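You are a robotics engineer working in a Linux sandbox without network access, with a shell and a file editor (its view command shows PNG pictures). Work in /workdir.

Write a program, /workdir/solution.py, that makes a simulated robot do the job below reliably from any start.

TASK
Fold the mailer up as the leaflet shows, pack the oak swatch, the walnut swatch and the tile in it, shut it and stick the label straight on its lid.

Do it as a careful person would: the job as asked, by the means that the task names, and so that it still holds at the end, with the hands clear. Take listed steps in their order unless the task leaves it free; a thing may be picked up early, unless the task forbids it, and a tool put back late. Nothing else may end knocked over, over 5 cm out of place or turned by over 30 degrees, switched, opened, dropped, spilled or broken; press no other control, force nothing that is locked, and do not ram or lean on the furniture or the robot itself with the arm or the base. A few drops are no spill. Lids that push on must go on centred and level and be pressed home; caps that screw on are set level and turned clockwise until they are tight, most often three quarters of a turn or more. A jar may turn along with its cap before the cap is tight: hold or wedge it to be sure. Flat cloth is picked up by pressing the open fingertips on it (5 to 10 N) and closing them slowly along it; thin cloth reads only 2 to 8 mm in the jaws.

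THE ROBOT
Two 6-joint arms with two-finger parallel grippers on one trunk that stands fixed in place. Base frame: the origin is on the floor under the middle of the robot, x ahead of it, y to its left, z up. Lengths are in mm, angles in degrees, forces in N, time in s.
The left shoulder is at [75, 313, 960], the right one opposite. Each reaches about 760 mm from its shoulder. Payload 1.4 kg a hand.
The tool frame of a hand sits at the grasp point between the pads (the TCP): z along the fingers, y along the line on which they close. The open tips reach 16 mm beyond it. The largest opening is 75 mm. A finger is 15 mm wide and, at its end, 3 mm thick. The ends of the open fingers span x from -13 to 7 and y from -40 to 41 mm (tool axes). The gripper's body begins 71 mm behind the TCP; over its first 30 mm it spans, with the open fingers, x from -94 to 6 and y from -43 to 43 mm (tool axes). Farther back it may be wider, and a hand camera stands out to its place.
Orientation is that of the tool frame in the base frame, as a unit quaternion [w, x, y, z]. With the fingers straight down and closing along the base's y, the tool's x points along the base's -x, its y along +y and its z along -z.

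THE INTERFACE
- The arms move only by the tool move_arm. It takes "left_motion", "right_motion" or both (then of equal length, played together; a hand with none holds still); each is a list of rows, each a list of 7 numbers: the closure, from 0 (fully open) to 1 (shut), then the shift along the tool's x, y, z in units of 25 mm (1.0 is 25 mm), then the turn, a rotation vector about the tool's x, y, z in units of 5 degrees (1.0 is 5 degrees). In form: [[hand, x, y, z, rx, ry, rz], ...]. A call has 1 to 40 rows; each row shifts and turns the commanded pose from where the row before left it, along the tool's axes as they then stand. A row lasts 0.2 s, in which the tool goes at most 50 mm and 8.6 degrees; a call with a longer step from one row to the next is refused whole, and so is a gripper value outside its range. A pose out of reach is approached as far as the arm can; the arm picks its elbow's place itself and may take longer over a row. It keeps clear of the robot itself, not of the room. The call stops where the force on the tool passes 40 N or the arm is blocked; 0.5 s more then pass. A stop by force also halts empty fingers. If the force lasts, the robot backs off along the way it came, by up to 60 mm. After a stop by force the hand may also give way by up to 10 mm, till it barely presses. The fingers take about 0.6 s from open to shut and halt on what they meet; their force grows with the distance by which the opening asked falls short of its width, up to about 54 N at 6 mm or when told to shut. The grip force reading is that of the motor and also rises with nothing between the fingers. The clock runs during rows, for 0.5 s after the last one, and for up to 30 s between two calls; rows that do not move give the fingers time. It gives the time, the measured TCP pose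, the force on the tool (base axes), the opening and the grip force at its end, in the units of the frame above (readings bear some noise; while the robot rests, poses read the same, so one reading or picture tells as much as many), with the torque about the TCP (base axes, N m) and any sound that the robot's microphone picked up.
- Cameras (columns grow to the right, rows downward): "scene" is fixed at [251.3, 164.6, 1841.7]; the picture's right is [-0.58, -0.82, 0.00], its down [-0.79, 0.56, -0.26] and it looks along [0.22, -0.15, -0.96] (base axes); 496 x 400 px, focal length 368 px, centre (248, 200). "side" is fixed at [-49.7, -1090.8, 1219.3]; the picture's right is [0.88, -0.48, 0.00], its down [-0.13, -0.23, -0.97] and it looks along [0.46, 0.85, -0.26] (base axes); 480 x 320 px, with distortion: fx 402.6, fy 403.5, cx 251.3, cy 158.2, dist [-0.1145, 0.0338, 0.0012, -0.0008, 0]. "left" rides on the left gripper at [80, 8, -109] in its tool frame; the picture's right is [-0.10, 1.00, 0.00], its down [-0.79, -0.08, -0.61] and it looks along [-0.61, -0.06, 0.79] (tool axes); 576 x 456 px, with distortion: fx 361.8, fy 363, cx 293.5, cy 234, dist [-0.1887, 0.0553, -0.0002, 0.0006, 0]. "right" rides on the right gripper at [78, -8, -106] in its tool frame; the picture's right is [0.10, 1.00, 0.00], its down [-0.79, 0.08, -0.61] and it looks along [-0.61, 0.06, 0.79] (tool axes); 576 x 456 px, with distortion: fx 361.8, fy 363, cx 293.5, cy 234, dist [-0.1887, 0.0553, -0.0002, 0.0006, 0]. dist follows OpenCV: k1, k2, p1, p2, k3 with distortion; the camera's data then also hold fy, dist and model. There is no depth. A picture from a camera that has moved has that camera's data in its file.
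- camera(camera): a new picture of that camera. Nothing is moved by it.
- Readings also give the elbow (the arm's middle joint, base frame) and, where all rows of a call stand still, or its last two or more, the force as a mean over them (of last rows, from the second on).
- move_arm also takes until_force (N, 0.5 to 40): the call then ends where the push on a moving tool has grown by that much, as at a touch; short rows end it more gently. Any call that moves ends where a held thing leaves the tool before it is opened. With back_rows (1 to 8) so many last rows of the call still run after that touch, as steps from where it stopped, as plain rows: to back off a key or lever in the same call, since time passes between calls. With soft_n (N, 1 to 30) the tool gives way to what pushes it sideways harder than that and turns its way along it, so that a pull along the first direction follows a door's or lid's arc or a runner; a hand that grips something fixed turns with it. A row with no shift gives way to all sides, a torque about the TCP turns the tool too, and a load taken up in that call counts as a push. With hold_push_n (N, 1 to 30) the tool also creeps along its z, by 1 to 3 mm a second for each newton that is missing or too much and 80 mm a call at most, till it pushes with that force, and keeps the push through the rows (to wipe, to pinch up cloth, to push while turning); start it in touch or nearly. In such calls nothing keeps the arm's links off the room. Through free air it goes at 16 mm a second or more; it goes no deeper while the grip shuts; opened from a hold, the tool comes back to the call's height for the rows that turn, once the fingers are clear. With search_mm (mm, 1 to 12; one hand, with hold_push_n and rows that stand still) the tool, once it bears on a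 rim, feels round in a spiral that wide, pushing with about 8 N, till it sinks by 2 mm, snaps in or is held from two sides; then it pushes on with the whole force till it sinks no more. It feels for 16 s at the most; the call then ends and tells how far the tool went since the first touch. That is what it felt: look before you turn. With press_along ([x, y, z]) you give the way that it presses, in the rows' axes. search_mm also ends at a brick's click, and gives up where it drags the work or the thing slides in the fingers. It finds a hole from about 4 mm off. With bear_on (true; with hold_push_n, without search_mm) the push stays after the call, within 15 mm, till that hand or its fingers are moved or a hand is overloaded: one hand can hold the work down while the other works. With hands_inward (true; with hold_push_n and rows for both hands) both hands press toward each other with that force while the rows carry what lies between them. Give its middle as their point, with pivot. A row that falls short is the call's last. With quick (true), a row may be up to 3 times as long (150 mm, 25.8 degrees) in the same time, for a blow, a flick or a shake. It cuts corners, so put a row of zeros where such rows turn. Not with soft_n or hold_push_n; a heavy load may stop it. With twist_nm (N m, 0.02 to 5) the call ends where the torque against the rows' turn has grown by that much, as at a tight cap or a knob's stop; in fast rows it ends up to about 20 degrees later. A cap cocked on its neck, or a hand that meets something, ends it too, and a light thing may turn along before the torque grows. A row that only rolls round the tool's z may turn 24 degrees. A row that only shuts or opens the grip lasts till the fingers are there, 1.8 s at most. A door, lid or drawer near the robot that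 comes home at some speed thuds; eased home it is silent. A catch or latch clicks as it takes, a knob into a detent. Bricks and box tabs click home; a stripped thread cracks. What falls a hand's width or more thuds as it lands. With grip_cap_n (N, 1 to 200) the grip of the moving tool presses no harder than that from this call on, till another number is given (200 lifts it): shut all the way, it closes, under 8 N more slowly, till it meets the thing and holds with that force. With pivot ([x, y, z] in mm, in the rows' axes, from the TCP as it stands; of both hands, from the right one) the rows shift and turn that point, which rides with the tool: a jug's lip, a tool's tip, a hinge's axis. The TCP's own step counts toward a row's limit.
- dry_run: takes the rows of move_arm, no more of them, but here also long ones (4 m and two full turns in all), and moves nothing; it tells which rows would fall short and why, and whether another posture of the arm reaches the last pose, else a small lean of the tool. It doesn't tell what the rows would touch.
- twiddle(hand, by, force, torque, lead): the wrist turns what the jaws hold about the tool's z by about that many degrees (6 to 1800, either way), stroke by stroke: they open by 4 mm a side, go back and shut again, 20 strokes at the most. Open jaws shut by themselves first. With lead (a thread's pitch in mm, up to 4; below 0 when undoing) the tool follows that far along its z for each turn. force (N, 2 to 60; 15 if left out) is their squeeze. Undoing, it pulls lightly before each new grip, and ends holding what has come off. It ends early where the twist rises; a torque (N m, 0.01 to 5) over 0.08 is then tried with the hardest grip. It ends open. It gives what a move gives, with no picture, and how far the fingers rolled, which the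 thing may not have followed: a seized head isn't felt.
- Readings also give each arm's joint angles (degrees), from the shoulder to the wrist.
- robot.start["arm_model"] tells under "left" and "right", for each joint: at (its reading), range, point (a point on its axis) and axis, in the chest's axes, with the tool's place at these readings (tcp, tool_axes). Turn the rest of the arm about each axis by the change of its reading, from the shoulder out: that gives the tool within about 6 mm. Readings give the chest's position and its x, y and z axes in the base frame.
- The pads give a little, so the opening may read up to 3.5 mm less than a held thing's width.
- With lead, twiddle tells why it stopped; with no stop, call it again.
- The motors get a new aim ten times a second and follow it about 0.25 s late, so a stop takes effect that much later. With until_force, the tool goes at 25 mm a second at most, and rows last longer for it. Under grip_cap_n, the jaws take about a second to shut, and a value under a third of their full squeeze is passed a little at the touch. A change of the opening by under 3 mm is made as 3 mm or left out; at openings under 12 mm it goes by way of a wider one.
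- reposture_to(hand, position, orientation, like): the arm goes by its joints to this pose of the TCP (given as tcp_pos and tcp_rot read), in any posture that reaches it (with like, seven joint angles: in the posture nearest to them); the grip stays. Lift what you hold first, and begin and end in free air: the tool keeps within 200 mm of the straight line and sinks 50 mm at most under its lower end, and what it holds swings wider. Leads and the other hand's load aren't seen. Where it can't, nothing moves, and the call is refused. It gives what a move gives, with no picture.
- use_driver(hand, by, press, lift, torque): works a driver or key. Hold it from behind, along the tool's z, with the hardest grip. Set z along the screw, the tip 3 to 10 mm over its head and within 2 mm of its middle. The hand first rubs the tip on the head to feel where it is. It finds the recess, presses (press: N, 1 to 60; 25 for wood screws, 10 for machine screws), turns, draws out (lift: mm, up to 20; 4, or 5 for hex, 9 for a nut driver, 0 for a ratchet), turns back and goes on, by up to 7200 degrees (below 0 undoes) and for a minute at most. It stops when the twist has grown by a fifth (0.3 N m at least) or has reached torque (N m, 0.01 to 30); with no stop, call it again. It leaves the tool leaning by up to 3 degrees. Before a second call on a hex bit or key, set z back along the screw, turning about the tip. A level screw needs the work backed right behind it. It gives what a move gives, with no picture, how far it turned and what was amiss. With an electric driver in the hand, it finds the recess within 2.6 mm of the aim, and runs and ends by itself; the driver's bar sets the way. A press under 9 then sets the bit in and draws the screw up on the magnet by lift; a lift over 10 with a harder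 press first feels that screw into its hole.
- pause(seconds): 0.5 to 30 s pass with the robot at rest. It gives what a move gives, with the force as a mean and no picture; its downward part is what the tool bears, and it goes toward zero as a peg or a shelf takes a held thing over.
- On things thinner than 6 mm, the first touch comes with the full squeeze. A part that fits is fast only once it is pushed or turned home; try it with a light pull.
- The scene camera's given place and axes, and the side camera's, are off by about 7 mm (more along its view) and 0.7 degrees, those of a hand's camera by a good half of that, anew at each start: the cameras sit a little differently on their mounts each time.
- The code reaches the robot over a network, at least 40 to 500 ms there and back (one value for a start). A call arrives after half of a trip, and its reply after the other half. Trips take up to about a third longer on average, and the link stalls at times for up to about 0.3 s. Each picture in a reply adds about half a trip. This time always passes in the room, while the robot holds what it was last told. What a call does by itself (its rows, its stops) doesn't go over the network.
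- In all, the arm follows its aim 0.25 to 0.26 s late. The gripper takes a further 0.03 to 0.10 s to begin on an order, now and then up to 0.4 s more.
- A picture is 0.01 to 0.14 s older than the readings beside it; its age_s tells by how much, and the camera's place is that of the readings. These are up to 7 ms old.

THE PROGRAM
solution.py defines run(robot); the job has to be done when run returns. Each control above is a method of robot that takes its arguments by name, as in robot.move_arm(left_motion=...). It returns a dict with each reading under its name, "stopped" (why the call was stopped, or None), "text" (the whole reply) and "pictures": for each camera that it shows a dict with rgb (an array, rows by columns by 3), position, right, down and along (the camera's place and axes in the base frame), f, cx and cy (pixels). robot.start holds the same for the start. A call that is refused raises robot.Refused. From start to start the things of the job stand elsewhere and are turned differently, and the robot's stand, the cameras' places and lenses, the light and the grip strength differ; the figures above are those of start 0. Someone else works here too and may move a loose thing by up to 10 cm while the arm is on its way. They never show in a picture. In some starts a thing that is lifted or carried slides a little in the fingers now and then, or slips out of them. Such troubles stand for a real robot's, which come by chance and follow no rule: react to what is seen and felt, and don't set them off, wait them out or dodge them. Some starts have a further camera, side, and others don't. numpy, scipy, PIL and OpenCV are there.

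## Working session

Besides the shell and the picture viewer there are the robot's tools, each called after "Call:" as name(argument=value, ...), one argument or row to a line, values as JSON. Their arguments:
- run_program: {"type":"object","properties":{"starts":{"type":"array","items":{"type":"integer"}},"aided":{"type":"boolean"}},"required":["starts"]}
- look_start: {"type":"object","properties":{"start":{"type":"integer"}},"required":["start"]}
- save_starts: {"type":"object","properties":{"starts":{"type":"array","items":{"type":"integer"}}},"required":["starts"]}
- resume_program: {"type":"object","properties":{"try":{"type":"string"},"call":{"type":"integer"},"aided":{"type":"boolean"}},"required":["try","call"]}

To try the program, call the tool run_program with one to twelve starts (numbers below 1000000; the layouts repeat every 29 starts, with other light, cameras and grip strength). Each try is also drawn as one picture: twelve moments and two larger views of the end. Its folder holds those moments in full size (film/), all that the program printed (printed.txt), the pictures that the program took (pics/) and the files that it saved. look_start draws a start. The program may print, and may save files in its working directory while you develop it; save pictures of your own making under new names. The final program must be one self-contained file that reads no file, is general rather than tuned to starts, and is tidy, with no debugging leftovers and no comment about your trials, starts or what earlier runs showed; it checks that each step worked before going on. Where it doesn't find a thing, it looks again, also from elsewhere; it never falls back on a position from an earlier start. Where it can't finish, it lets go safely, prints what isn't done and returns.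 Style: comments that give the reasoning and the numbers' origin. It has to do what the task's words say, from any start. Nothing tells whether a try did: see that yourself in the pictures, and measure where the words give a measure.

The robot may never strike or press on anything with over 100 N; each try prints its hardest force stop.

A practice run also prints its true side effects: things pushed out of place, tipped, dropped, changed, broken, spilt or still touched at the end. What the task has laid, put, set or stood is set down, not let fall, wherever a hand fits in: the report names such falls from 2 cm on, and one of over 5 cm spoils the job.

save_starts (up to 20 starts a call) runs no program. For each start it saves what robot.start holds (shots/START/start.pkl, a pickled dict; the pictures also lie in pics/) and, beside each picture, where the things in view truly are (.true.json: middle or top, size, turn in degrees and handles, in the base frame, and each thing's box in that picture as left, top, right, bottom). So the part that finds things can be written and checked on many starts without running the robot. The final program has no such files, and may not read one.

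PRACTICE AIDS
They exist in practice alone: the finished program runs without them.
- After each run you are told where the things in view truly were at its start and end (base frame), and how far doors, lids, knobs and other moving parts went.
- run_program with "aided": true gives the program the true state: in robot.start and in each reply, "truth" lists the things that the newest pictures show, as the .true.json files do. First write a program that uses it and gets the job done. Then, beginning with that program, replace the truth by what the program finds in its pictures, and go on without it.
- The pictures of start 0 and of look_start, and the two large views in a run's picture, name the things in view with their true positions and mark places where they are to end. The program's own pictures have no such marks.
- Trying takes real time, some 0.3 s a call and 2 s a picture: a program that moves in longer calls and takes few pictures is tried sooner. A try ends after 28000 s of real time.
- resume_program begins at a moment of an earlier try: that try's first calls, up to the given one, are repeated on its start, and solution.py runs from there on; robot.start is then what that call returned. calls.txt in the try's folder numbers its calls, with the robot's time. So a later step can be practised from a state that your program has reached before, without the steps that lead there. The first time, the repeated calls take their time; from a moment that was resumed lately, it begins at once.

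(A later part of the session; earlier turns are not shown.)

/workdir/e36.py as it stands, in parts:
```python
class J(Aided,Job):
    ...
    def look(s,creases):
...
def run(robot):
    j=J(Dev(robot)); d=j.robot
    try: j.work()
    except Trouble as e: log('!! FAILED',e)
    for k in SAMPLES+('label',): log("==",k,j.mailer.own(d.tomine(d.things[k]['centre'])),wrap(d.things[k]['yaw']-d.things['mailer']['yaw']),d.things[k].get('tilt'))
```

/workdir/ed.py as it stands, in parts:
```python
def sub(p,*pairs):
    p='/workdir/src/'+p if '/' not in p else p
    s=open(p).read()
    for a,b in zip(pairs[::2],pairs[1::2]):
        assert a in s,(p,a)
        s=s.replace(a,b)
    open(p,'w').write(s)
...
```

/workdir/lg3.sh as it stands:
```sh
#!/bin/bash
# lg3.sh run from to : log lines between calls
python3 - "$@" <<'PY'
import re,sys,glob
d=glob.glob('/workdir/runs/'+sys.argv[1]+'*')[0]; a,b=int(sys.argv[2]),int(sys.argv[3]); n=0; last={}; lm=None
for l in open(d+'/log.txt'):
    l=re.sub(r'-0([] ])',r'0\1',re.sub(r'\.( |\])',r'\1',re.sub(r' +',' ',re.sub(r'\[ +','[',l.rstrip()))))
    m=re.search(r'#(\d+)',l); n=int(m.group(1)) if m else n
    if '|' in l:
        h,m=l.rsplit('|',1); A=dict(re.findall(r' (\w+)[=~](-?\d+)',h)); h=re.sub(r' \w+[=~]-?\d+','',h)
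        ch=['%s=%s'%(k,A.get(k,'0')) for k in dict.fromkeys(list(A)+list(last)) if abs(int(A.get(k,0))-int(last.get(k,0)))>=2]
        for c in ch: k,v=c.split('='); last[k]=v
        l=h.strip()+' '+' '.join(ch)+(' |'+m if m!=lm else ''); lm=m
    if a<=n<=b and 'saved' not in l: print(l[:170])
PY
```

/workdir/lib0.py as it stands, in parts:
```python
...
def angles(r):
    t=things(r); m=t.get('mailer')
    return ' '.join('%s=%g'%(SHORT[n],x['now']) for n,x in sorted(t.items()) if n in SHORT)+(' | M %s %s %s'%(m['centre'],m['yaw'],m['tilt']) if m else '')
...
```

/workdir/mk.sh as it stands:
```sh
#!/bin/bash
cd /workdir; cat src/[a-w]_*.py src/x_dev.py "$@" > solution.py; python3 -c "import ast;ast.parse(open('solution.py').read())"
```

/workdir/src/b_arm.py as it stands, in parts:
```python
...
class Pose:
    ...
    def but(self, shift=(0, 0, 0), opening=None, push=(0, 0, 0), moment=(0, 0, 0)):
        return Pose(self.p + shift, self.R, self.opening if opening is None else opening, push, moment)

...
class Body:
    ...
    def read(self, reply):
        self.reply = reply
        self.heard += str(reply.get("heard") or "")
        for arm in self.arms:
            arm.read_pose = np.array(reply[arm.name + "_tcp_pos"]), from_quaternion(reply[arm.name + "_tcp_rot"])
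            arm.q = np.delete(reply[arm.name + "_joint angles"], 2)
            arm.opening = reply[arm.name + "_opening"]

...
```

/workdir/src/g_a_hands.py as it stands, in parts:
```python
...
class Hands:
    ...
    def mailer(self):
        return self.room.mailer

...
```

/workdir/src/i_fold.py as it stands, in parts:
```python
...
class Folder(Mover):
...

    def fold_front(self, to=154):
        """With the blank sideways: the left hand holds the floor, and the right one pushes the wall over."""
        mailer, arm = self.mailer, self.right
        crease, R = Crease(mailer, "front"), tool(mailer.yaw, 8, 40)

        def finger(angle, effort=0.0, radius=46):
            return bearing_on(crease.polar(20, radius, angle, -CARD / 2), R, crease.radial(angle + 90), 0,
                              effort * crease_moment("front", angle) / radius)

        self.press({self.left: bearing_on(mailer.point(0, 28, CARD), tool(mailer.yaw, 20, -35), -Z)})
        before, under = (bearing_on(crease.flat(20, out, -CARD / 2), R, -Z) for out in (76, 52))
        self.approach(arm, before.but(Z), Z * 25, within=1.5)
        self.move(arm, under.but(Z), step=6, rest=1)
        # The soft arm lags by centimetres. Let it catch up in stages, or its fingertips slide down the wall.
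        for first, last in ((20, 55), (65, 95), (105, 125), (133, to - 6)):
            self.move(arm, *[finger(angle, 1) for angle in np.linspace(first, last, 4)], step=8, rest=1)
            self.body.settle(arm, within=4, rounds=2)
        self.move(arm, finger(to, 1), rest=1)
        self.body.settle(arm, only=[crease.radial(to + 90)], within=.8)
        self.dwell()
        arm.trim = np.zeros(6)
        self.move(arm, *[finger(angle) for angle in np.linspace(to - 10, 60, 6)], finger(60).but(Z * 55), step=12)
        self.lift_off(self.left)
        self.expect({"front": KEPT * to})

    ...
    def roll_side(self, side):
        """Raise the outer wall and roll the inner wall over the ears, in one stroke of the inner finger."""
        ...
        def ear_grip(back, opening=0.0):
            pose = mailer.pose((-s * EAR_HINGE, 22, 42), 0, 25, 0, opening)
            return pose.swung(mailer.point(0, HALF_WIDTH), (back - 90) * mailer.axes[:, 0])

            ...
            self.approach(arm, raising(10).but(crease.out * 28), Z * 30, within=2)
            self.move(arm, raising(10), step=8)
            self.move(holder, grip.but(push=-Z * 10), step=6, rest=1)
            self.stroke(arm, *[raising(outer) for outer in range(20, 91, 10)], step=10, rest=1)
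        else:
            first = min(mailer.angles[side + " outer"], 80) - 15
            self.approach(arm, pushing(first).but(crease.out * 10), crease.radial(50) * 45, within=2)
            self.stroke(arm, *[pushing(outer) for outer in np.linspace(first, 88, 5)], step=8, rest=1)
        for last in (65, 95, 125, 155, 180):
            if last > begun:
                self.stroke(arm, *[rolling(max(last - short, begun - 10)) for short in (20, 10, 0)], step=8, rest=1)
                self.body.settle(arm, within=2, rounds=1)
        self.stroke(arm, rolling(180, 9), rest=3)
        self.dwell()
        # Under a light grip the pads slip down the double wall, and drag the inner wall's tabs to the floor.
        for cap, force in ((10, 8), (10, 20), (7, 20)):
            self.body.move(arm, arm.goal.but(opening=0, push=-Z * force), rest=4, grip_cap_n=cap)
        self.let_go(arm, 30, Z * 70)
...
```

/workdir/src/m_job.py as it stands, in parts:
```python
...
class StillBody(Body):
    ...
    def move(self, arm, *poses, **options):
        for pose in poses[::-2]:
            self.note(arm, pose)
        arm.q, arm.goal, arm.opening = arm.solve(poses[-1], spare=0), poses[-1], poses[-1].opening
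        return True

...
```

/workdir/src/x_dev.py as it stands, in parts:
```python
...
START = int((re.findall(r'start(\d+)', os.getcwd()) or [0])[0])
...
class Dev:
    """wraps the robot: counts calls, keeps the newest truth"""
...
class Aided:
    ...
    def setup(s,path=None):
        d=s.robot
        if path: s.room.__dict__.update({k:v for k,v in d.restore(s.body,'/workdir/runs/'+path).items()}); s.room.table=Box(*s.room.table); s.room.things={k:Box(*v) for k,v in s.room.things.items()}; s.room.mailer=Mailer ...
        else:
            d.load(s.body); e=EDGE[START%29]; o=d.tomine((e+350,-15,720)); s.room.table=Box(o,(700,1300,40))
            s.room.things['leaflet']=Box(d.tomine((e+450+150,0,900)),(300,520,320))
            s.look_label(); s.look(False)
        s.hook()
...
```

```bash
cd /workdir && cat src/x_dev.py e36.py; ./lg3.sh 065_start0 365 410
```

```text
# ---------------------------------------------------------------- dev only
import os, pickle, re, time, sys
np.set_printoptions(precision=1, suppress=True, linewidth=200)
START = int((re.findall(r'start(\d+)', os.getcwd()) or [0])[0])
SHORT={'front':'F','back':'B','right front ear':'RFe','left front ear':'LFe','right back ear':'RBe','left back ear':'LBe','right outer':'Ro','left outer':'Lo','right top':'Rt','left top':'Lt','right inner':'Ri','left inner':'Li','lid':'lid','tuck':'tuck','right wing':'Rw','left wing':'Lw'}
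def mine(n):
    n=n[7:].replace('wall top','top').replace(' wall','').replace(' flap','').replace('lid wing','wing'); return n
def log(*a):
    with open('log.txt','a') as f: f.write(' '.join(str(x) for x in a)+'\n')
class Dev:
    """wraps the robot: counts calls, keeps the newest truth"""
    def __init__(s,robot):
        s.r=robot; s.start=robot.start; s.Refused=robot.Refused; s.n=0; s.things={}; s.ang={}; s.fresh=set(); s.take(robot.start); s.shots=[]; s.t=0
    def take(s,r):
        t=r.get('truth',[]); s.fresh=set()
        for x in (t.get('things',[]) if isinstance(t,dict) else t):
            s.things[x['name']]=x
            if x['name'].startswith('mailer ') and 'now' in x: s.ang[mine(x['name'])]=x['now']; s.fresh.add(mine(x['name']))
        s.t=r.get('t',getattr(s,'t',0))
    def __getattr__(s,name):
        def call(**k):
            r=getattr(s.r,name)(**k); s.n+=1; s.take(r)
            for key,v in r.items():
                if 'reach' in key or 'sound' in key or 'heard' in key: log('!! #%d'%s.n,key,str(v)[:160])
            for line in str(r.get('text','')).splitlines():
                if re.search(r'click|thud|crack|heard|sound|microph',line): log('!! #%d'%s.n,line[:140])
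            if r.get('stopped'): log('!! #%d stopped'%s.n,r['stopped'])
            return r
        return call
    def load(s,body):
        c=pickle.load(open('/workdir/cache/cal_%d.pkl'%START,'rb')); s.c=c
        for a in body.arms: a.error=c['err'][a.name].copy(); body.anchor(a)
    def tomine(s,p):
        (o,y),(o2,y2)=s.c['true'],s.c['mine']; return o2+turn(Z*(y2-y))@(np.array(p,float)-o)
    def mailer(s):
        m=s.things['mailer']; return Mailer(s.tomine([*m['centre'][:2],740]),m['yaw']+s.c['mine'][1]-s.c['true'][1],s.ang)
    def state(s):
        m=s.things.get('mailer')
        return ' '.join('%s%s%g'%(SHORT[n],'=' if n in s.fresh else '~',round(s.ang[n])) for n in SHORT if abs(s.ang.get(n,0))>=1)+(' | %g %g %g y%g t%g'%(*m['centre'],m['yaw'],m['tilt']) if m else '')
    def show(s,body,arm,M,tag=''):
        P=arm.at(); log('#%d'%s.n,tag,arm.name[0],M.own(P.p),'e',(P.p-arm.goal.p)@M.axes,'F',np.round(np.array(body.reply[arm.name+'_ft_force'])@M.axes),s.state())
    def snap(s,body,cam,tag=''):
        r=s.camera(camera=cam); s.shots.append(dict(cam=cam,pic=r['pictures'][cam],reply={k:v for k,v in body.reply.items() if k not in('pictures','text','truth')},ang=dict(s.ang),fresh=set(s.fresh),things=dict(s.things),tag=tag))
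        pickle.dump(s.shots,open('shots.pkl','wb'))
    def save(s,body,name,extra=None):
        os.makedirs('st',exist_ok=True)
        pickle.dump(dict(arms=[a.__dict__|dict(goal=a.goal.__dict__) for a in body.arms],ang=s.ang,things=s.things,n=s.n,extra=extra,c=getattr(s,'c',None)),open('state_%s.pkl'%name if name else 'st/%d.pkl'%s.n,'wb'))
        if name and 0: log('== saved',name,'at call',s.n,'t',s.t)
    def restore(s,body,path):
        d=pickle.load(open(path,'rb')); s.ang=d['ang']|s.ang; s.things=d['things']|s.things; s.n=d['n']; s.c=d['c']
        for a,x in zip(body.arms,d['arms']): a.__dict__.update(x); a.goal=Pose(**x['goal'])
        return d['extra']
EDGE={0:353,14:303,22:295,24:195}
class Aided:
    """truth in place of vision"""
    def setup(s,path=None):
        d=s.robot
        if path: s.room.__dict__.update({k:v for k,v in d.restore(s.body,'/workdir/runs/'+path).items()}); s.room.table=Box(*s.room.table); s.room.things={k:Box(*v) for k,v in s.room.things.items()}; s.room.mailer=Mailer(*s.room.mailer); s.scene_error=s.room.__dict__.get('scene_error',np.zeros(6)); s.calibrated=True
        else:
            d.load(s.body); e=EDGE[START%29]; o=d.tomine((e+350,-15,720)); s.room.table=Box(o,(700,1300,40))
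            s.room.things['leaflet']=Box(d.tomine((e+450+150,0,900)),(300,520,320))
            s.look_label(); s.look(False)
        s.hook()
    def hook(s):
        play=Body.play
        def logged(b,tracks,rest=0,**o):
            r=play(b,tracks,rest,**o)
            if MOCK:
                for a in tracks:
                    q=a.solve(a.goal,-9); a.q=q+a.flex(q,a.goal); a.read_pose=a.chain(a.q)[:2]; a.keep=a.q
                for a in b.arms:
                    if hasattr(a,'keep'): a.q=a.keep
                for a,t in tracks.items():
                    o2=b.other(a); ob=arm_balls(o2,o2.joints(*o2.aim),o2.opening)
                    w=min((min(BEAM.gap(B[:-6])+15,ball_gap(B,ob)),i) for i,(q,op) in enumerate(t) for B in [arm_balls(a,q,op)])
                    if w[0]<12: log('!! commanded gap %.0f in row %d of %d'%(*w,len(t)),a.name)
                    w=min(a.leeway(q) for q,op in t)
                    if w<3: log('!! leeway %.1f'%w,a.name)
                    B=arm_balls(a,a.q,a.opening); w=ball_gap(B,arm_balls(o2,o2.q,o2.opening))
                    if w<12: log('!! hands gap %.0f'%w)
            if not MOCK: s.save(None)
            f=sys._getframe(1); names=[]
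            while f and len(names)<9: names.append(f.f_code.co_name); f=f.f_back
            if 'travel' in names or 'settle' in names: return r
            s.note(tracks,[n for n in names if n not in('move','move_both','swing','logged','stroke')][0]); return r
        Body.play=logged
        settle=Body.settle
        def settled(b,*arms,**o):
            r=settle(b,*arms,**o); s.note(arms,'settled'); return r
        Body.settle=settled
    def note(s,arms,tag):
        M=s.mailer; d=s.robot
        log('#%d'%d.n,tag,*['%s %s e%s F%s o%.0f'%(a.name[0],np.round(M.own(a.at().p)),np.round((a.at().p-a.goal.p)@M.axes),np.round(np.array(s.body.reply[a.name+'_ft_force'])@M.axes),a.opening) for a in arms],d.state())
    def look_label(s):
        d=s.robot; x=d.things['label']; R=turn(Z*x['yaw'])
        s.room.things['feeder']=Box(d.tomine(vec(*x['centre'][:2],778)+R@(0,48,0)),(120,118,76),R)
    def look(s,snap=True,expect=None):
        d=s.robot
        if MOCK and snap:
            if expect: s.room.mailer=expect
            return
        if snap: d.snap(s.body,'scene')
        s.room.mailer=d.mailer()
        for k in SAMPLES: x=d.things[k]; s.room.things[k]=Box(d.tomine(x['centre']),SAMPLE,turn(Z*x['yaw']))
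        log('look',d.state())
    def save(s,name):
        r=s.room; B=lambda b:(b.centre,2*b.half,b.axes)
        s.robot.save(s.body,name,dict(scene_error=s.scene_error,table=B(r.table),things={k:B(v) for k,v in r.things.items()},mailer=(r.mailer.origin,r.mailer.yaw,r.mailer.angles)))
MOCK='mock' in os.getcwd()
class J(Aided,Job):
    def picture(s,camera):
        s.last=Looker.picture(s,camera); return s.last
    def get_bearings(j):
        d=j.robot; room=j.room; L,R=j.body.arms
        j.stand_aside(); log('survey',j.survey(j.scene()))
        m=d.things['mailer']; j.calibrate(); log('misses',j.misses.max(),'scene',j.scene_error)
        j.stand_aside(); log('survey',j.survey(j.scene()))
        d.c=dict(true=(vec(*m['centre'][:2],740),m['yaw']),mine=(j.mailer.origin,m['yaw']+wrap(j.mailer.yaw-m['yaw'])))
        log('== frame',d.c['mine'][0]-d.c['true'][0],round(d.c['mine'][1]-d.c['true'][1],1),'edge %.0f'%room.edge)
        j.hook(); j.go_home(L,R); j.tag='start'; j.look([])
    def perform(s,step):
        s.tag=step.method; log('>> #%d'%s.robot.n,step.name,step.arguments[0].origin if step.method in('carry','slide_once') else ''); Job.perform(s,step)
    def take_sample(s,name,pose):
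        d=s.robot; s.approach(s.left,pose.but(Z*28),Z*2,within=3); v=s.hand_view(s.left); x=d.things[name]; b=s.room.things[name]
        true=Box(d.tomine(x['centre']),SAMPLE,turn(Z*(x['yaw']+d.c['mine'][1]-d.c['true'][1])))
        pickle.dump(dict(name=name,data=s.last,eye=v.eye,axes=v.axes,hidden=np.packbits(v.hidden),true=(true.centre,true.yaw),guess=(b.centre,b.yaw)),open('pre_%03d.pkl'%d.n,'wb'))
        if norm(true.centre-b.centre)>10: log('!! moved',name,true.centre-b.centre)
        Job.take_sample(s,name,pose)
    def withdraw(s):
        log('!! trouble',s.tag,sys.exc_info()[1])
        for a in s.body.arms: s.body.anchor(a); s.body.move(a,a.at().but(opening=75)); s.body.move(a,a.at().back(50))
    def look(s,creases):
        d=s.robot; M=s.mailer; L,R=s.body.arms; V=[]
        def take(cam):
            v=s.scene() if cam=='scene' else s.hand_view(getattr(s,cam))
            V.append(dict(cam=cam,data=s.last,eye=v.eye,axes=v.axes,hidden=np.packbits(v.hidden)))
        s.go_looking(); take('scene'); take('left'); take('right'); mid=M.point(0,15,30)
        if s.tag not in('park','slide_once','start'):
          for a in (L,R):
            P=s.aimed(mid+(-45,95*a.side,215),mid,-25*a.side); back=a.goal
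            try: s.room.travel(a,P); take(a.name); s.room.travel(a,back)
            except Trouble as e: log('!! no near view',e)
        T=s.room.mailer=d.mailer()
        pickle.dump(dict(tag=s.tag,creases=list(creases),views=V,true=(T.origin,T.yaw,T.angles),guess=(M.origin,M.yaw,M.angles),fixed={k:(b.centre,2*b.half,b.axes) for k,b in (s.room.things|{'table':s.room.table}).items()},raw=d.things,c=d.c,things={k:(d.tomine(x['centre']),x.get('yaw',0)+d.c['mine'][1]-d.c['true'][1]) for k,x in d.things.items() if k in SAMPLES+('label',)}),open('look_%03d_%s.pkl'%(d.n,s.tag),'wb'))
        s.packed=set()
        for k in SAMPLES:
            x=d.things[k]; s.room.things[k]=Box(d.tomine(x['centre']),SAMPLE,turn(Z*(x['yaw']+d.c['mine'][1]-d.c['true'][1])))
            if np.all(np.abs(s.mailer.own(s.room.things[k].centre))<(93,56,60)): del s.room.things[k]; s.packed.add(k)
        if s.tag!='park': log('look',s.tag,d.state(),'off',M.own(T.origin)[:2],round(wrap(T.yaw-M.yaw),1)); s.save(s.tag+str(d.n))
def run(robot):
    j=J(Dev(robot)); d=j.robot
    try: j.work()
    except Trouble as e: log('!! FAILED',e)
    for k in SAMPLES+('label',): log("==",k,j.mailer.own(d.tomine(d.things[k]['centre'])),wrap(d.things[k]['yaw']-d.things['mailer']['yaw']),d.things[k].get('tilt'))
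>> #365 roll up the left side wall
#367 approach r [92 32 52] e[2 1 4] F[0 1 0] o34  | 398 19 742 y-88 t0
#369 settled r [90 31 46] e[0 0 -2] F[0 -1 0] o34 
#370 roll_side r [89 31 46] e[-1 0 -2] F[0 0 1] o2 RBe=90 | 398 18 741 y-89 t0
#371 roll_side r [89 23 40] e[-1 3 -1] F[0 1 10] o2 B=92
#372 roll_side r [93 23 40] e[-1 3 -1] F[-1 1 3] o2 Ro=5 | 398 18 749 y-89 t5
#374 approach l [-245 -2 10] e[-1 -2 -2] F[1 0 1] o0 
#375 settled l [-245 -1 12] e[-1 0 0] F[1 -2 1] o0 
#376 roll_side l [-215 -1 10] e[1 0 -2] F[-1 1 -1] o0 
#377 roll_side r [89 23 41] e[-1 3 0] F[2 1 10] o2 Lo=6 Lt=3 Li=3 Ro=0 | 398 18 742 y-88 t0
#378 roll_side l [-97 3 87] e[-3 4 1] F[-2 0 2] o66 LFe=90 LBe=90 Lo=90 Lt=13 Li=11 | 398 18 742 y-89 t0
#379 roll_side l [-78 3 74] e[1 3 2] F[-1 -1 2] o66 Lt=45 Li=14 | 398 18 741 y-89 t0
#380 settled l [-78 2 72] e[1 2 0] F[0 1 1] o66 Lt=47
#381 roll_side l [-72 2 58] e[-1 2 2] F[-2 0 3] o55 Lt=68 Li=22
#382 settled l [-71 1 58] e[0 2 2] F[-2 0 2] o55 
#383 roll_side l [-70 1 48] e[3 2 5] F[-3 -2 5] o44 Li=51
#384 settled l [-71 1 45] e[2 2 2] F[1 0 3] o44 Li=54
#385 roll_side l [-79 -1 30] e[2 0 0] F[0 0 1] o28 Lt=70 Li=86
#386 settled l [-80 -1 28] e[1 -1 -2] F[1 1 1] o28 
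#387 roll_side l [-88 -2 25] e[2 -1 0] F[2 0 5] o10 Li=110 | 398 17 741 y-89 t0
#388 settled l [-89 -1 25] e[1 0 1] F[3 2 3] o10 
#389 roll_side l [-88 -2 24] e[2 -1 0] F[3 2 3] o9 
#391 roll_side l [-88 0 26] e[2 0 2] F[3 0 11] o9  | 398 18 741 y-89 t0
#392 roll_side l [-88 0 19] e[2 0 -6] F[3 0 17] o10 
#393 roll_side l [-88 -2 10] e[2 -1 -14] F[4 2 11] o10  | 398 18 741 y-88 t0
#394 let_go l [-85 -2 8] e[2 0 -2] F[1 0 0] o30 Lt=62 Li=104 | 399 19 742 y-89 t0
#395 let_go l [-89 -5 72] e[-2 -4 -8] F[0 -1 -1] o30 Lo=79 Lt=40 Li=67
#396 roll_side l [-91 -3 74] e[-4 -2 -6] F[0 0 1] o0 LFe=88 LBe=88 Lo=63 | 398 18 742 y-89 t0
#398 press l [-86 8 74] e[2 1 0] F[1 1 1] o0 Lo=50 Lt=42 Li=72
#398 settled l [-86 8 74] e[2 1 0] F[1 1 1] o0 
#399 press l [-87 8 69] e[1 1 2] F[-1 0 10] o0 Lo=48 Lt=44 Li=77 | 398 18 741 y-89 t0
#400 latch l [-87 8 71] e[1 1 3] F[1 0 19] o0 
#401 lift_off l [-86 7 106] e[1 -1 -5] F[1 4 -1] o0 Lt=40 Li=66 | 398 18 742 y-89 t0
#402 let_go r [88 25 42] e[-1 1 1] F[1 -2 1] o30 B=78 RBe=87 | 398 18 741 y-89 t0
#403 let_go r [91 22 86] e[2 -1 -4] F[0 0 -2] o30 
#404 roll_side r [90 22 86] e[2 -1 -4] F[0 0 -1] o30 
look roll_side  | 398 18 741 y-89 t0 off [1 0] -1.0
```

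```bash
cd /workdir && ls runs | tail -40 | tr '\n' ' '; echo; ./lg3.sh 045_start0 0 400 | cut -c1-140 | tail -42; ls runs/045_start0 runs/046_start0 | head -40 | tr '\n' ' '
```

```text
035_start0 036_start0 037_start0 038_start0 039_start0 040_start0 041_start0 042_start0 043_start0 044_start0 045_start0 046_start0 047_start0 048_start0 049_start0 050_start0 051_start0 052_start0 053_start0 054_start0 054_start14 055_start0 056_start0 057_start0 058_start0 059_start0 060_start0 061_start0 063_start1 063_start14 063_start19 063_start4 064_start0 064_start1 064_start19 064_start4 065_start0 065_start1 065_start19 065_start4 
#244 run l [-91 -1 23] e[-1 -1 -1] F[1 1 8] o9 F=91 B=92 RFe=88 LFe=90 RBe=90 LBe=90 Lo=90 Lt=71 Li=109 lid=-44 tuck=9 | 419 74 742 y-89 t0
#245 run l [-90 -1 24] e[0 0 0] F[0 0 19] o9 Lt=74 Li=106
#246 run l [-91 -4 15] e[-1 -3 -10] F[1 1 13] o10 Lt=77 Li=103 | 418 73 742 y-89 t0
['t: 461.1', "left joints allow a turn about the tool's z of: [140.0, -100", 'stops so far: 1']
#247 let_go l [-90 -4 12] e[1 0 -2] F[1 2 -1] o30 
#248 let_go l [-92 -6 80] e[-1 -2 -4] F[0 -1 -1] o30 
#249 run l [-91 -6 80] e[0 -2 -4] F[0 0 0] o30 
look 
#252 press l [-87 32 77] e[1 0 4] F[1 -1 3] o0 
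#253 settled l [-87 31 73] e[1 -1 -1] F[0 -2 1] o0 
!! #254 heard click, click
!! #254 heard: click, click
#254 press l [-87 31 68] e[1 -1 0] F[0 -2 11] o0 Lt=81 Li=99
#255 run l [-87 31 68] e[1 -1 0] F[0 -2 17] o0 Lt=89 Li=91
#256 run l [-86 31 68] e[2 -1 0] F[1 0 22] o0 Lt=94 Li=86
#257 run l [-86 32 69] e[2 0 2] F[0 -2 27] o0 
#258 lift_off l [-86 31 105] e[0 0 -4] F[0 2 -1] o0 
#260 press l [-87 -18 77] e[1 0 4] F[1 -1 0] o0  | 418 73 741 y-89 t0
#261 settled l [-89 -18 72] e[-1 0 -1] F[0 0 0] o0 
#262 press l [-89 -19 66] e[-1 -1 -1] F[-1 -3 11] o0  | 418 73 742 y-89 t0
#263 run l [-89 -19 67] e[-1 -1 -1] F[-1 -2 15] o0  | 418 73 741 y-89 t0
#264 run l [-88 -18 68] e[0 0 0] F[-1 -1 21] o0 
#265 run l [-88 -18 68] e[0 0 1] F[-1 -2 27] o0 
#266 lift_off l [-90 -19 105] e[-2 0 -3] F[2 4 -1] o0  | 418 73 742 y-89 t0
#267 let_go r [89 20 39] e[0 -1 -1] F[0 1 0] o30 RBe=88 | 418 73 741 y-89 t0
#268 let_go r [94 16 83] e[4 -4 -7] F[3 -3 -2] o30 
look 
look 
runs/045_start0: calls.txt film film.png log.txt pics printed.txt shots.pkl solution.py st state_one.pkl  runs/046_start0: calls.txt film film.png log.txt pics printed.txt shots.pkl solution.py st state_box.pkl 
```

```bash
cd /workdir && ./lg3.sh 046_start0 0 400 | cut -c1-140 | head -40; ./lg3.sh 044_start0 0 400 | cut -c1-140 | head -30; tail -c 1800 runs/045_start0/solution.py
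```

```text
#275 run r [428 -136 186] e[2 3 0] F[0 1 1] o0 F=91 B=91 RFe=88 LFe=90 RBe=88 LBe=90 Lo=90 Lt=93 Li=86 lid=-44 tuck=9 | 418 73 741 y-89 t0
#277 approach l [-91 21 43] e[-1 0 1] F[-1 0 0] o34 
#277 settled l [-91 21 43] e[-1 0 1] F[-1 0 0] o34 
#278 roll_side l [-91 21 41] e[-1 -1 0] F[0 2 0] o9  | 418 74 742 y-89 t0
#279 roll_side l [-91 22 43] e[-1 1 2] F[0 -1 8] o9 
#280 roll_side l [-95 22 42] e[-1 1 1] F[1 1 5] o9  | 418 75 750 y-89 t5
#282 approach r [248 -3 12] e[4 -2 0] F[0 1 0] o0  | 419 74 750 y-89 t5
#283 settled r [244 -2 11] e[0 -1 -1] F[0 -1 1] o0 
#284 roll_side r [214 -1 12] e[-2 0 0] F[0 -1 0] o0 
#285 roll_side l [-91 22 43] e[-1 1 2] F[-1 -2 9] o9 Ro=5 Rt=3 Ri=2 | 419 74 744 y-89 t1
#286 roll_side r [97 -1 86] e[2 -1 0] F[3 -2 1] o66 RFe=90 RBe=90 Ro=90 Rt=12 Ri=10 | 419 74 743 y-89 t1
#287 roll_side r [78 -2 71] e[-2 -1 -1] F[2 -4 3] o66 Rt=46 Ri=13
#288 settled r [78 -1 72] e[-1 0 0] F[1 -1 2] o66 
#289 roll_side r [71 -1 56] e[0 -1 -1] F[2 -1 2] o55 Rt=80 | 419 74 742 y-89 t0
#289 settled r [71 -1 56] e[0 -1 -1] F[2 -1 2] o55 
#290 roll_side r [70 -1 46] e[-4 0 4] F[3 -2 3] o44 Rt=99 Ri=15 | 419 75 742 y-89 t0
#291 settled r [70 0 44] e[-4 1 1] F[1 -2 3] o44 Ri=20 | 419 75 741 y-89 t0
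#292 roll_side r [79 3 36] e[-2 3 6] F[3 -4 6] o26 Ri=51
#293 settled r [78 1 32] e[-3 1 2] F[1 0 4] o26 Ri=54
#294 roll_side r [84 2 31] e[-6 3 7] F[0 0 8] o15 Rt=79 Ri=90
#295 settled r [86 3 31] e[-4 3 7] F[0 -1 11] o14 Rt=77 Ri=93
#296 roll_side r [86 3 31] e[-4 3 7] F[0 1 12] o14 Rt=74 Ri=96
!! #298 heard click, click
!! #298 heard: click, click
#298 roll_side r [88 5 30] e[-2 5 6] F[0 -3 16] o9 Rt=81 Ri=99
#299 roll_side r [89 2 12] e[-1 3 -13] F[-3 2 16] o10 Rt=86 Ri=95
#300 roll_side r [89 1 6] e[-1 2 -18] F[-2 2 16] o10 
#301 let_go r [91 -2 4] e[2 -4 -2] F[1 -1 0] o30  | 419 75 742 y-89 t0
#302 let_go r [92 -3 69] e[3 -5 -7] F[0 1 -2] o30 
#303 roll_side r [91 -3 69] e[3 -5 -7] F[0 -1 -1] o0 
#305 press r [89 5 74] e[1 -2 0] F[0 0 1] o0 
#306 settled r [88 7 74] e[0 0 0] F[-1 0 1] o0 
#307 press r [90 5 67] e[2 -2 -1] F[4 -5 10] o0  | 419 75 741 y-89 t0
#308 latch r [89 6 68] e[1 -1 0] F[-2 1 18] o0 
#309 lift_off r [90 3 100] e[1 -3 -8] F[1 -4 -2] o0  | 420 75 742 y-89 t0
#310 let_go l [-92 23 42] e[-1 -1 -1] F[-1 -1 -1] o30  | 420 75 741 y-89 t0
#311 let_go l [-91 23 89] e[0 0 -4] F[0 -1 -1] o30 
#312 roll_side l [-92 23 89] e[-1 0 -4] F[0 0 0] o30 
look 
cap 14 8
#244 run l [-91 -2 23] e[-1 -1 -2] F[1 2 9] o9 F=91 B=92 RFe=88 LFe=90 RBe=90 LBe=90 Lo=90 Lt=71 Li=109 lid=-44 tuck=9 | 419 74 742 y-89 t0
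grip 17.7 [("left joints allow a turn about the tool's z of", [140.0, -100.0]), ('stops so far', 1)]
cap 14 14
#245 run l [-90 -1 23] e[0 -1 -1] F[0 0 14] o9 
grip 18.3 [("left joints allow a turn about the tool's z of", [140.0, -100.0]), ('stops so far', 1)]
cap 14 20
#246 run l [-91 -1 24] e[-1 0 0] F[0 -1 21] o9 
grip 18.0 [("left joints allow a turn about the tool's z of", [140.0, -100.0]), ('stops so far', 1)]
cap 10 20
#247 run l [-91 -1 21] e[-1 -1 -3] F[0 0 18] o9 Lt=74 Li=106
grip 11.8 [("left joints allow a turn about the tool's z of", [140.0, -100.0]), ('stops so far', 1)]
cap 7 20
#248 run l [-91 -5 10] e[-1 -5 -14] F[2 2 10] o10 Lt=77 Li=103 | 418 74 742 y-89 t0
grip 6.7 [("left joints allow a turn about the tool's z of", [140.0, -100.0]), ('stops so far', 1)]
cap 4 20
#249 run l [-91 -5 10] e[-1 -5 -14] F[1 3 10] o10  | 417 74 742 y-89 t0
grip 6.3 [("left joints allow a turn about the tool's z of", [140.0, -100.0]), ('stops so far', 1)]
#251 let_go l [-92 -9 6] e[-1 -2 -4] F[0 0 0] o30 
#252 let_go l [-92 -8 77] e[0 -2 -3] F[0 0 -3] o30 
#253 let_go r [87 21 39] e[0 -1 -1] F[0 -1 1] o30 RBe=88 | 417 74 741 y-89 t0
#254 let_go r [90 18 81] e[3 -4 -9] F[0 0 -1] o30 
look B=83
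F%s o%.0f'%(a.name[0],np.round(M.own(a.at().p)),np.round((a.at().p-a.goal.p)@M.axes),np.round(np.array(s.body.reply[a.name+'_ft_force'])@M.axes),a.opening) for a in arms],d.state())
    def look_label(s):
        d=s.robot; x=d.things['label']; R=turn(Z*x['yaw'])
        s.room.things['feeder']=Box(d.tomine(vec(*x['centre'][:2],778)+R@(0,36,0)),(120,142,76),R)
    def look(s,snap=True,expect=None):
        d=s.robot
        if MOCK and snap:
            if expect: s.room.mailer=expect
            return
        if snap: d.snap(s.body,'scene')
        s.room.mailer=d.mailer()
        for k in SAMPLES: x=d.things[k]; s.room.things[k]=Box(d.tomine(x['centre']),SAMPLE,turn(Z*x['yaw']))
        log('look',d.state())
    def save(s,name):
        r=s.room; B=lambda b:(b.centre,2*b.half,b.axes)
        s.robot.save(s.body,name,dict(table=B(r.table),things={k:B(v) for k,v in r.things.items()},mailer=(r.mailer.origin,r.mailer.yaw,r.mailer.angles)))
MOCK='mock' in os.getcwd()
class J(Aided,Folder): pass
def run(robot):
    j=J(Dev(robot)); j.setup('043_start0/st/243.pkl'); L,R=j.body.arms; room=j.room
    p=L.goal.but(opening=0)
    for cap,f in ((10,8),(10,20),(7,20)):
        j.body.move(L,p.but(push=-Z*f),rest=4,grip_cap_n=cap)
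    log([l[:60] for l in j.body.reply['text'].splitlines() if not l.startswith(('left_','right_','chest'))][:12])
    j.let_go(L,30,Z*70); j.move(L,L.goal,grip_cap_n=200); j.look(); M=j.mailer
    for v in (25,-25):
        j.press({L:bearing_on(M.point(-88,v,67),tool(M.yaw+90,5,0),-Z,0)},10)
        for f in (15,20,25): j.move(L,L.goal.but(push=-Z*f),rest=3)
        j.lift_off(L)
    j.let_go(R); j.go_home(R); j.look(); M=j.mailer
    room.travel(L,M.pose((-20,-20,110),50,10,0,70)); j.robot.snap(j.body,'left')
    j.go_home(L); j.look(); j.save('one')
```

```bash
cd /workdir && for r in 035 036 037 038 039 040 041 042 043; do echo "== $r"; grep -h "Lt=" runs/${r}_start0/log.txt 2>/dev/null | python3 -c "
import sys,re
out=[]
for l in sys.stdin:
    A=dict(re.findall(r' (\w+)[=~](-?\d+)',l)); t='F%s B%s e%s/%s %s:%s:%s'%tuple(A.get(k,'-') for k in ('F','B','LFe','LBe','Lo','Lt','Li'))
    if int(A.get('Lt',0))>30 and (not out or out[-1]!=t): out.append(t)
print(' | '.join(out[:12]))"; done
```

```text
== 035

== 036

== 037

== 038

== 039

== 040
F90 B76 e90/93 90:41:14 | F90 B76 e90/93 90:45:12 | F90 B76 e90/98 90:64:22 | F90 B76 e90/96 90:58:60 | F90 B76 e90/94 90:59:64 | F90 B76 e89/89 89:49:99 | F90 B77 e90/89 89:48:104 | F90 B78 e90/90 90:54:124
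== 041
F82 B92 e90/90 90:46:14 | F82 B92 e90/90 90:46:12 | F82 B92 e90/90 90:66:16 | F82 B92 e90/90 90:68:18 | F82 B92 e90/90 90:67:50 | F82 B92 e90/90 90:68:53 | F82 B92 e90/90 90:68:86 | F82 B92 e90/90 90:67:113 | F82 B92 e89/90 89:60:102 | F82 B92 e88/88 51:38:67 | F82 B78 e88/88 51:38:67 | F82 B78 e88/76 34:44:76
== 042

== 043
F92 B92 e90/90 90:46:14 | F92 B92 e90/90 90:46:13 | F92 B92 e90/90 90:66:17 | F92 B92 e90/90 90:67:20 | F91 B92 e90/90 90:68:52 | F91 B92 e90/90 90:68:53 | F91 B92 e90/90 89:76:81 | F91 B92 e90/90 89:75:81 | F91 B92 e90/90 90:69:110 | F91 B92 e90/90 90:71:109 | F91 B92 e90/90 89:65:99 | F91 B92 e88/88 51:42:64
```

```bash
cd /workdir && python3 - <<'E'
s=open('e36.py').read()
i=s.index('def run(robot):')
open('j.py','w').write(s[:i]+'''def resumed(robot,paths):
    import glob
    j=J(Dev(robot)); p=paths[START] if isinstance(paths,dict) else paths
    if isinstance(p,tuple): p=[f[len('/workdir/runs/'):] for f in glob.glob('/workdir/runs/%s_start%d/state_*[a-z_]%d.pkl'%(p[0],START,p[1]))][0]
    j.setup(p); j.tag='resumed'; return j
''')
open('e36.py','w').write(s[i:])
E
cat ed.py; ls runs/065_start0/state* runs/065_start1/state* | xargs -n1 basename | tr '\n' ' '; cat src/m_job.py src/n_job.py
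```

```text
def sub(p,*pairs):
    p='/workdir/src/'+p if '/' not in p else p
    s=open(p).read()
    for a,b in zip(pairs[::2],pairs[1::2]):
        assert a in s,(p,a)
        s=s.replace(a,b)
    open(p,'w').write(s)
def cut(p,a,b,new):
    p='/workdir/src/'+p
    s=open(p).read(); i=s.index(a); k=s.index(b,i) if b else len(s)
    open(p,'w').write(s[:i]+new+s[k:])
state_carry287.pkl state_fold_back265.pkl state_fold_ears326.pkl state_fold_ears365.pkl state_fold_front220.pkl state_roll_side415.pkl state_roll_side462.pkl state_roll_side506.pkl state_roll_side550.pkl state_roll_side596.pkl state_slide_once135.pkl state_slide_once150.pkl state_slide_once164.pkl state_start60.pkl state_start_flap184.pkl state_start_flap237.pkl state_carry288.pkl state_carry582.pkl state_carry605.pkl state_carry629.pkl state_carry657.pkl state_carry682.pkl state_carry706.pkl state_carry732.pkl state_carry756.pkl state_carry782.pkl state_carry808.pkl state_fold_back265.pkl state_fold_ears330.pkl state_fold_ears369.pkl state_fold_front215.pkl state_roll_side418.pkl state_roll_side462.pkl state_roll_side511.pkl state_roll_side558.pkl state_slide_once143.pkl state_slide_once158.pkl state_start60.pkl state_start_flap177.pkl state_start_flap235.pkl 
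# ---------------------------------------------------------------- what is still to do

# name; the stage, which has its own place on the table; the method and its arguments; the creases that it bends
Step = namedtuple("Step", "name stage method arguments creases", defaults=((), ()))


class Leaflet(Labeller):
    def lacking(self):
        """The leaflet's steps that the mailer still lacks, in their order."""
        angle = self.mailer.angles
        if max(angle["left outer"], angle["right outer"]) < 45:
            if angle["front"] < STARTED:
                yield Step("lift the front wall's edge", "walls", "start_flap", ["front"], ["front"])
            if angle["front"] < 86:
                yield Step("fold up the front wall", "walls", "fold_front", (), ["front"])
            if angle["back"] < 25 and angle["tuck"] < STARTED:
                yield Step("lift the tuck flap's edge", "walls", "start_flap", ["tuck"], ["tuck"])
            if angle["back"] < 70:
                yield Step("fold up the back wall", "walls", "fold_back", (), ["back", "lid", "tuck"])
        for side in ("right", "left"):
            ears = [ear for ear in (side + " front ear", side + " back ear") if angle[ear] < 74]
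            if ears and angle[side + " outer"] < 45:
                yield Step("fold in the %s ears" % side, "ears", "fold_ears", (side, ears), ears)
        for side in ("left", "right"):
            outer, top, inner = parts = [side + part for part in (" outer", " top", " inner")]
            if angle[outer] < 75 or angle[top] + angle[inner] < 150:
                yield Step("roll up the %s side wall" % side, side, "roll_side", [side], parts)
        for name in SAMPLES:
            if name not in self.packed:
                yield Step("pack the " + name, "lid", "pack", [name])
        if angle["lid"] < 80:
            if angle["lid"] < -14:
                yield Step("raise the lid", "lid", "raise_lid", (), ["lid"])
            for side in ("left", "right"):
                if angle[side + " wing"] < 83:
                    yield Step("fold in the %s wing" % side, "lid", "fold_wing", [side], ["lid", side + " wing"])
            if angle["tuck"] < 62:
                yield Step("fold in the tuck flap", "lid", "fold_tuck", (), ["lid", "tuck"])
            yield Step("shut the lid", "lid", "shut_lid", (), ["lid", "tuck"])
        if not self.labelled:
            yield Step("stick on the label", "lid", "stick_label")

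    def perform(self, step):
        getattr(self, step.method)(*step.arguments)


class StillBody(Body):
    """Stands in for the arms: moves nothing, and notes the least margin of all the poses that it is given."""

    def __init__(self, body, room):
        self.left, self.right = self.arms = [copy(arm) for arm in body.arms]
        self.room, self.least, self.heard = room, np.inf, ""
        self.things = {}

    def move(self, arm, *poses, **options):
        for pose in poses[::-2]:
            self.note(arm, pose)
        arm.q, arm.goal, arm.opening = arm.solve(poses[-1], spare=0), poses[-1], poses[-1].opening
        return True

    def note(self, arm, pose):
        margin = self.room.margin(arm, [pose], boxes=self.things)
        self.least = min(margin, self.least)
        if margin < -30:
            raise Trouble("out of reach")

    def move_both(self, goals, **options):
        return all([self.move(arm, *poses) for arm, poses in goals.items()])

    def settle(self, *arms, **options):
        return 0

    def pause(self, seconds):
        pass


class Rehearsal(Leaflet):
    """Goes through a stage in thought, with the mailer at some place."""

    def __init__(self, job, place):
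        self.room = copy(job.room)
        self.room.mailer = Mailer(place.origin, place.yaw, job.mailer.angles)
        self.room.things = {name: box for name, box in job.room.things.items() if name not in SAMPLES}
        self.room.body = self.body = StillBody(job.body, self.room)
        self.left, self.right = self.body.arms
        self.packed, self.labelled, self.label = set(SAMPLES), False, job.label

    def travel(self, arm, pose):
        self.body.move(arm, pose)

    def margin(self, stage):
        """The least clearance or leeway in it. Feeder and leaflet count as 10 mm larger all round."""
        self.body.things = {name: Box(box.centre, 2 * box.half + 20, box.axes) for name, box in self.room.things.items()}
        rim = rim_points(self.mailer, slice(None), np.zeros(len(RIM_OWNER)))[0]
        self.body.least = min([box.distance(rim).min() for box in self.body.things.values()]
                              + [self.mailer.origin[0] - self.room.edge - 30])
        try:
            for step in [step for step in self.lacking() if step.stage == stage]:
                for arm in self.body.arms:
                    arm.q, arm.goal = arm.solve(arm.home()), arm.home()
                if step.method == "stick_label":
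                    self.body.things = {}
                self.perform(step)
        except Trouble:
            return -np.inf
        return self.body.least

# ---------------------------------------------------------------- the job


class Job(Leaflet):
    """Looks, does the first thing that is lacking, and looks again."""

    def __init__(self, robot):
        super().__init__(robot)
        self.places, self.tries = {}, Counter()

    def usual_place(self, stage):
        """Front and back wall are folded with the blank sideways; from then on the front wall faces the robot."""
        x = self.room.edge + 55
        if stage == "walls":
            return Mailer((np.clip(x, 390, 415), 30, self.room.top), 0)
        return Mailer((np.clip(x, 388, 400), 15, self.room.top), -89)

    def margin_at(self, place, stage):
        return Rehearsal(self, place).margin(stage)

    def place_for(self, stage):
        """The place nearest to the usual one at which the stage can be done with room to spare."""
        if stage not in self.places:
            usual, best = self.usual_place(stage), (-np.inf, None)
            shifts = product((0, -12, 12), range(-20, 121, 20), (0, -8, 8, -16, 16))
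            for shift in sorted(shifts, key=lambda shift: norm(shift / vec(12, 25, 7))):
                place = usual.shifted(*shift)
                best = max(best, (self.margin_at(place, stage), place), key=lambda each: each[0])
                if best[0] > 6:
                    break
            self.places[stage] = best[1] or usual
        return self.mailer.nearest(self.places[stage])

    def astray(self, stage, place):
        """Moving it gets it within about 10 mm and 4 degrees of a place."""
        off = max(norm(self.mailer.origin - place.origin) / 10, abs(self.mailer.yaw - place.yaw) / 4)
        if off < .6 + self.tries[stage] / 8:
            return False
        return off > 5 or self.margin_at(self.mailer, stage) < min(4, self.margin_at(place, stage) - 3)

    def needed_ground(self, stage, place):
        """Points of the table that the mailer, or a hand at its left end, will come down on."""
        facing = self.usual_place("ears") if stage == "walls" else place
        ground = [[self.usual_place("lid").point(u, v, 8) for u in (-140, -90) for v in (-50, 0, 50, 110)],
                  [facing.point(u, v, 8) for u in (-140, -90) for v in (-50, 0, 50)]]
        if stage == "walls":
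            ground += [footprint(stations(self.route(place))), [place.point(u, 325, 8) for u in (-50, 0, 50)]]
        if stage in ("walls", "ears", "left"):
            ground += [footprint([facing]), [facing.point(u, v, 8) for u in (-260, -300) for v in (-50, 0, 50)]]
        return np.vstack(ground)

    def next_step(self):
        step = next(self.lacking(), None)
        if step is None or self.mailer.angles["lid"] > 80:
            return step
        place = self.place_for(step.stage)
        astray = self.astray(step.stage, place)
        place = place if astray else self.mailer
        busy = self.needed_ground(step.stage, place)
        for name in SAMPLES:
            if name not in self.packed and (self.room.things[name].distance(busy).min() < 15
                                            or not self.sample_grasp(name, tidy=True)):
                return Step("set the %s aside" % name, step.stage, "park", (name, busy))
        if not astray:
            return step
        if self.mailer.angles["front"] < 60:
            return Step("slide the blank into place", step.stage, "slide_once", [place])
        return Step("carry the mailer into place", step.stage, "carry", [place])

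    def work(self):
        self.get_bearings()
        while step := self.next_step():
            self.tries[step.name] += 1
            self.tries[step.stage] += "into place" in step.name
            if self.tries[step.stage] > 18 or self.tries[step.name] > 5 and "into place" not in step.name:
                raise Trouble("several tries to %s came to nothing" % step.name)
            try:
                self.perform(step)
            except Trouble as trouble:
                print("Trying to %s: %s." % (step.name, trouble))
                self.withdraw()
            self.look(step.creases)
```

```bash
cd /workdir && python3 - <<'E'
from ed import *
sub('i_fold.py','''        for last in (65, 95, 125, 155, 180):
''','''        if mailer.angles[holder.name + " outer"] < 45:
            # The wall's top only fits in while the back wall stands at 82 to 91 degrees; the ear stops it at 92.
            self.move(holder, grip.but(push=-Z * 4), rest=3, grip_cap_n=200)
            self.move(holder, ear_grip(85).but(push=-Z * 2), step=3, rest=2)
        for last in (65, 95, 125, 155, 180):
''','def fold_front(self, to=154)','def fold_front(self, to=148)')
sub('m_job.py','angle["front"] < 86','angle["front"] < 80')
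E
cat > e37.py <<'E'
def run(robot):
    j=resumed(robot,{0:('065',365),1:('065',369),4:('065',412)})
    for side in ('left','right'):
        j.tag='roll_side'; j.roll_side(side); j.look([])
E
./mk.sh j.py e37.py
```

```text
(no output)
```

Call:
resume_program(
  try="065_start0",
  call=365,
  aided=true,
)

```text
start 0: the program ran to its end; ended at 834 s after 98 calls; force stops 1, the hardest at 40 N; side effects: none; picture: runs/066_start0/film.png
truly, at the start (base frame, mm): mailer middle [438.0, -3.0, 741.0], turned -88.0 degrees; oak swatch middle [640.0, 194.0, 748.0], turned 129.0 degrees; mailer inside top [442.0, -2.0, 743.0], turned -88.0 degrees; walnut swatch middle [683.0, 360.0, 748.0], turned 10.0 degrees; tile middle [446.0, 298.0, 748.0], turned 61.0 degrees; label middle [642.0, -330.0, 815.0], turned -105.0 degrees; mailer front wall middle [350.0, -5.0, 741.0], turned to -0.0 degrees (shut 90.0, open 0.0); mailer right front ear middle [355.0, -120.0, 741.0], turned to -0.0 degrees (shut 90.0, open 0.0); mailer left front ear middle [348.0, 110.0, 741.0], turned to -0.0 degrees (shut 90.0, open 0.0); mailer right outer wall middle [442.0, -127.0, 741.0], turned to -0.0 degrees (shut 90.0, open 0.0); mailer right wall top middle [443.0, -162.0, 741.0], turned to 0.0 degrees (shut 90.0, open 0.0); mailer right inner wall middle [444.0, -197.0, 741.0], turned to 0.0 degrees (shut 90.0, open 0.0); mailer left outer wall middle [434.0, 122.0, 741.0], turned to -0.0 degrees (shut 90.0, open 0.0); mailer back wall middle [526.0, 0.0, 741.0], turned to -0.0 degrees (shut 90.0, open 0.0); mailer right back ear middle [528.0, -115.0, 741.0], turned to 0.0 degrees (shut 90.0, open 0.0); mailer left wall top middle [433.0, 157.0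, 741.0], turned to 0.0 degrees (shut 90.0, open 0.0)
truly, at the end (base frame, mm): mailer middle [398.0, 17.0, 741.0], turned -88.0 degrees; oak swatch middle [579.0, 377.0, 748.0], turned -172.0 degrees; mailer inside top [402.0, 17.0, 743.0], turned -88.0 degrees; walnut swatch middle [683.0, 360.0, 748.0], turned 10.0 degrees; tile middle [486.0, 449.0, 748.0], turned 18.0 degrees; label middle [642.0, -330.0, 815.0], turned -105.0 degrees; mailer left wall top middle [394.0, 107.0, 805.0], turned to 88.8 degrees (shut 90.0, open 0.0); mailer left lid wing middle [493.0, 126.0, 841.0], turned to -1.3 degrees (shut 90.0, open 0.0); mailer right wall top middle [401.0, -73.0, 804.0], turned to 92.6 degrees (shut 90.0, open 0.0); mailer left front ear middle [363.0, 106.0, 771.0], turned to 89.5 degrees (shut 90.0, open 0.0); mailer left outer wall middle [394.0, 111.0, 773.0], turned to 89.6 degrees (shut 90.0, open 0.0); mailer left inner wall middle [394.0, 104.0, 774.0], turned to 90.5 degrees (shut 90.0, open 0.0); mailer right front ear middle [370.0, -74.0, 771.0], turned to 89.5 degrees (shut 90.0, open 0.0); mailer right lid wing middle [500.0, -84.0, 841.0], turned to -0.9 degrees (shut 90.0, open 0.0); mailer left back ear middle [426.0, 108.0, 772.0], turned to 89.5 degrees (shut 90.0, open 0.0); mailer right outer wall middle [401.0, -76.0, 773.0], turned to 89.6 degrees (shut 90.0, open 0.0)
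truly, parts that move: mailer front wall turns from 90 (shut) to 0 (open) degrees: -0 at the start, -0 to 158.8 on the way, 90.5 at the end; mailer right front ear turns from 90 (shut) to 0 (open) degrees: -0 at the start, -71.1 to 149.9 on the way, 89.5 at the end; mailer left front ear turns from 90 (shut) to 0 (open) degrees: -0 at the start, -71.1 to 149.1 on the way, 89.5 at the end; mailer right outer wall turns from 90 (shut) to 0 (open) degrees: -0 at the start, -8.1 to 90.4 on the way, 89.6 at the end; mailer right wall top turns from 90 (shut) to 0 (open) degrees: 0 at the start, -0.4 to 98.9 on the way, 92.6 at the end; mailer right inner wall turns from 90 (shut) to 0 (open) degrees: 0 at the start, -0.1 to 106.6 on the way, 86.8 at the end; mailer left outer wall turns from 90 (shut) to 0 (open) degrees: -0 at the start, -5.8 to 90.4 on the way, 89.6 at the end; mailer back wall turns from 90 (shut) to 0 (open) degrees: -0 at the start, -0.1 to 144.6 on the way, 89.2 at the end
```

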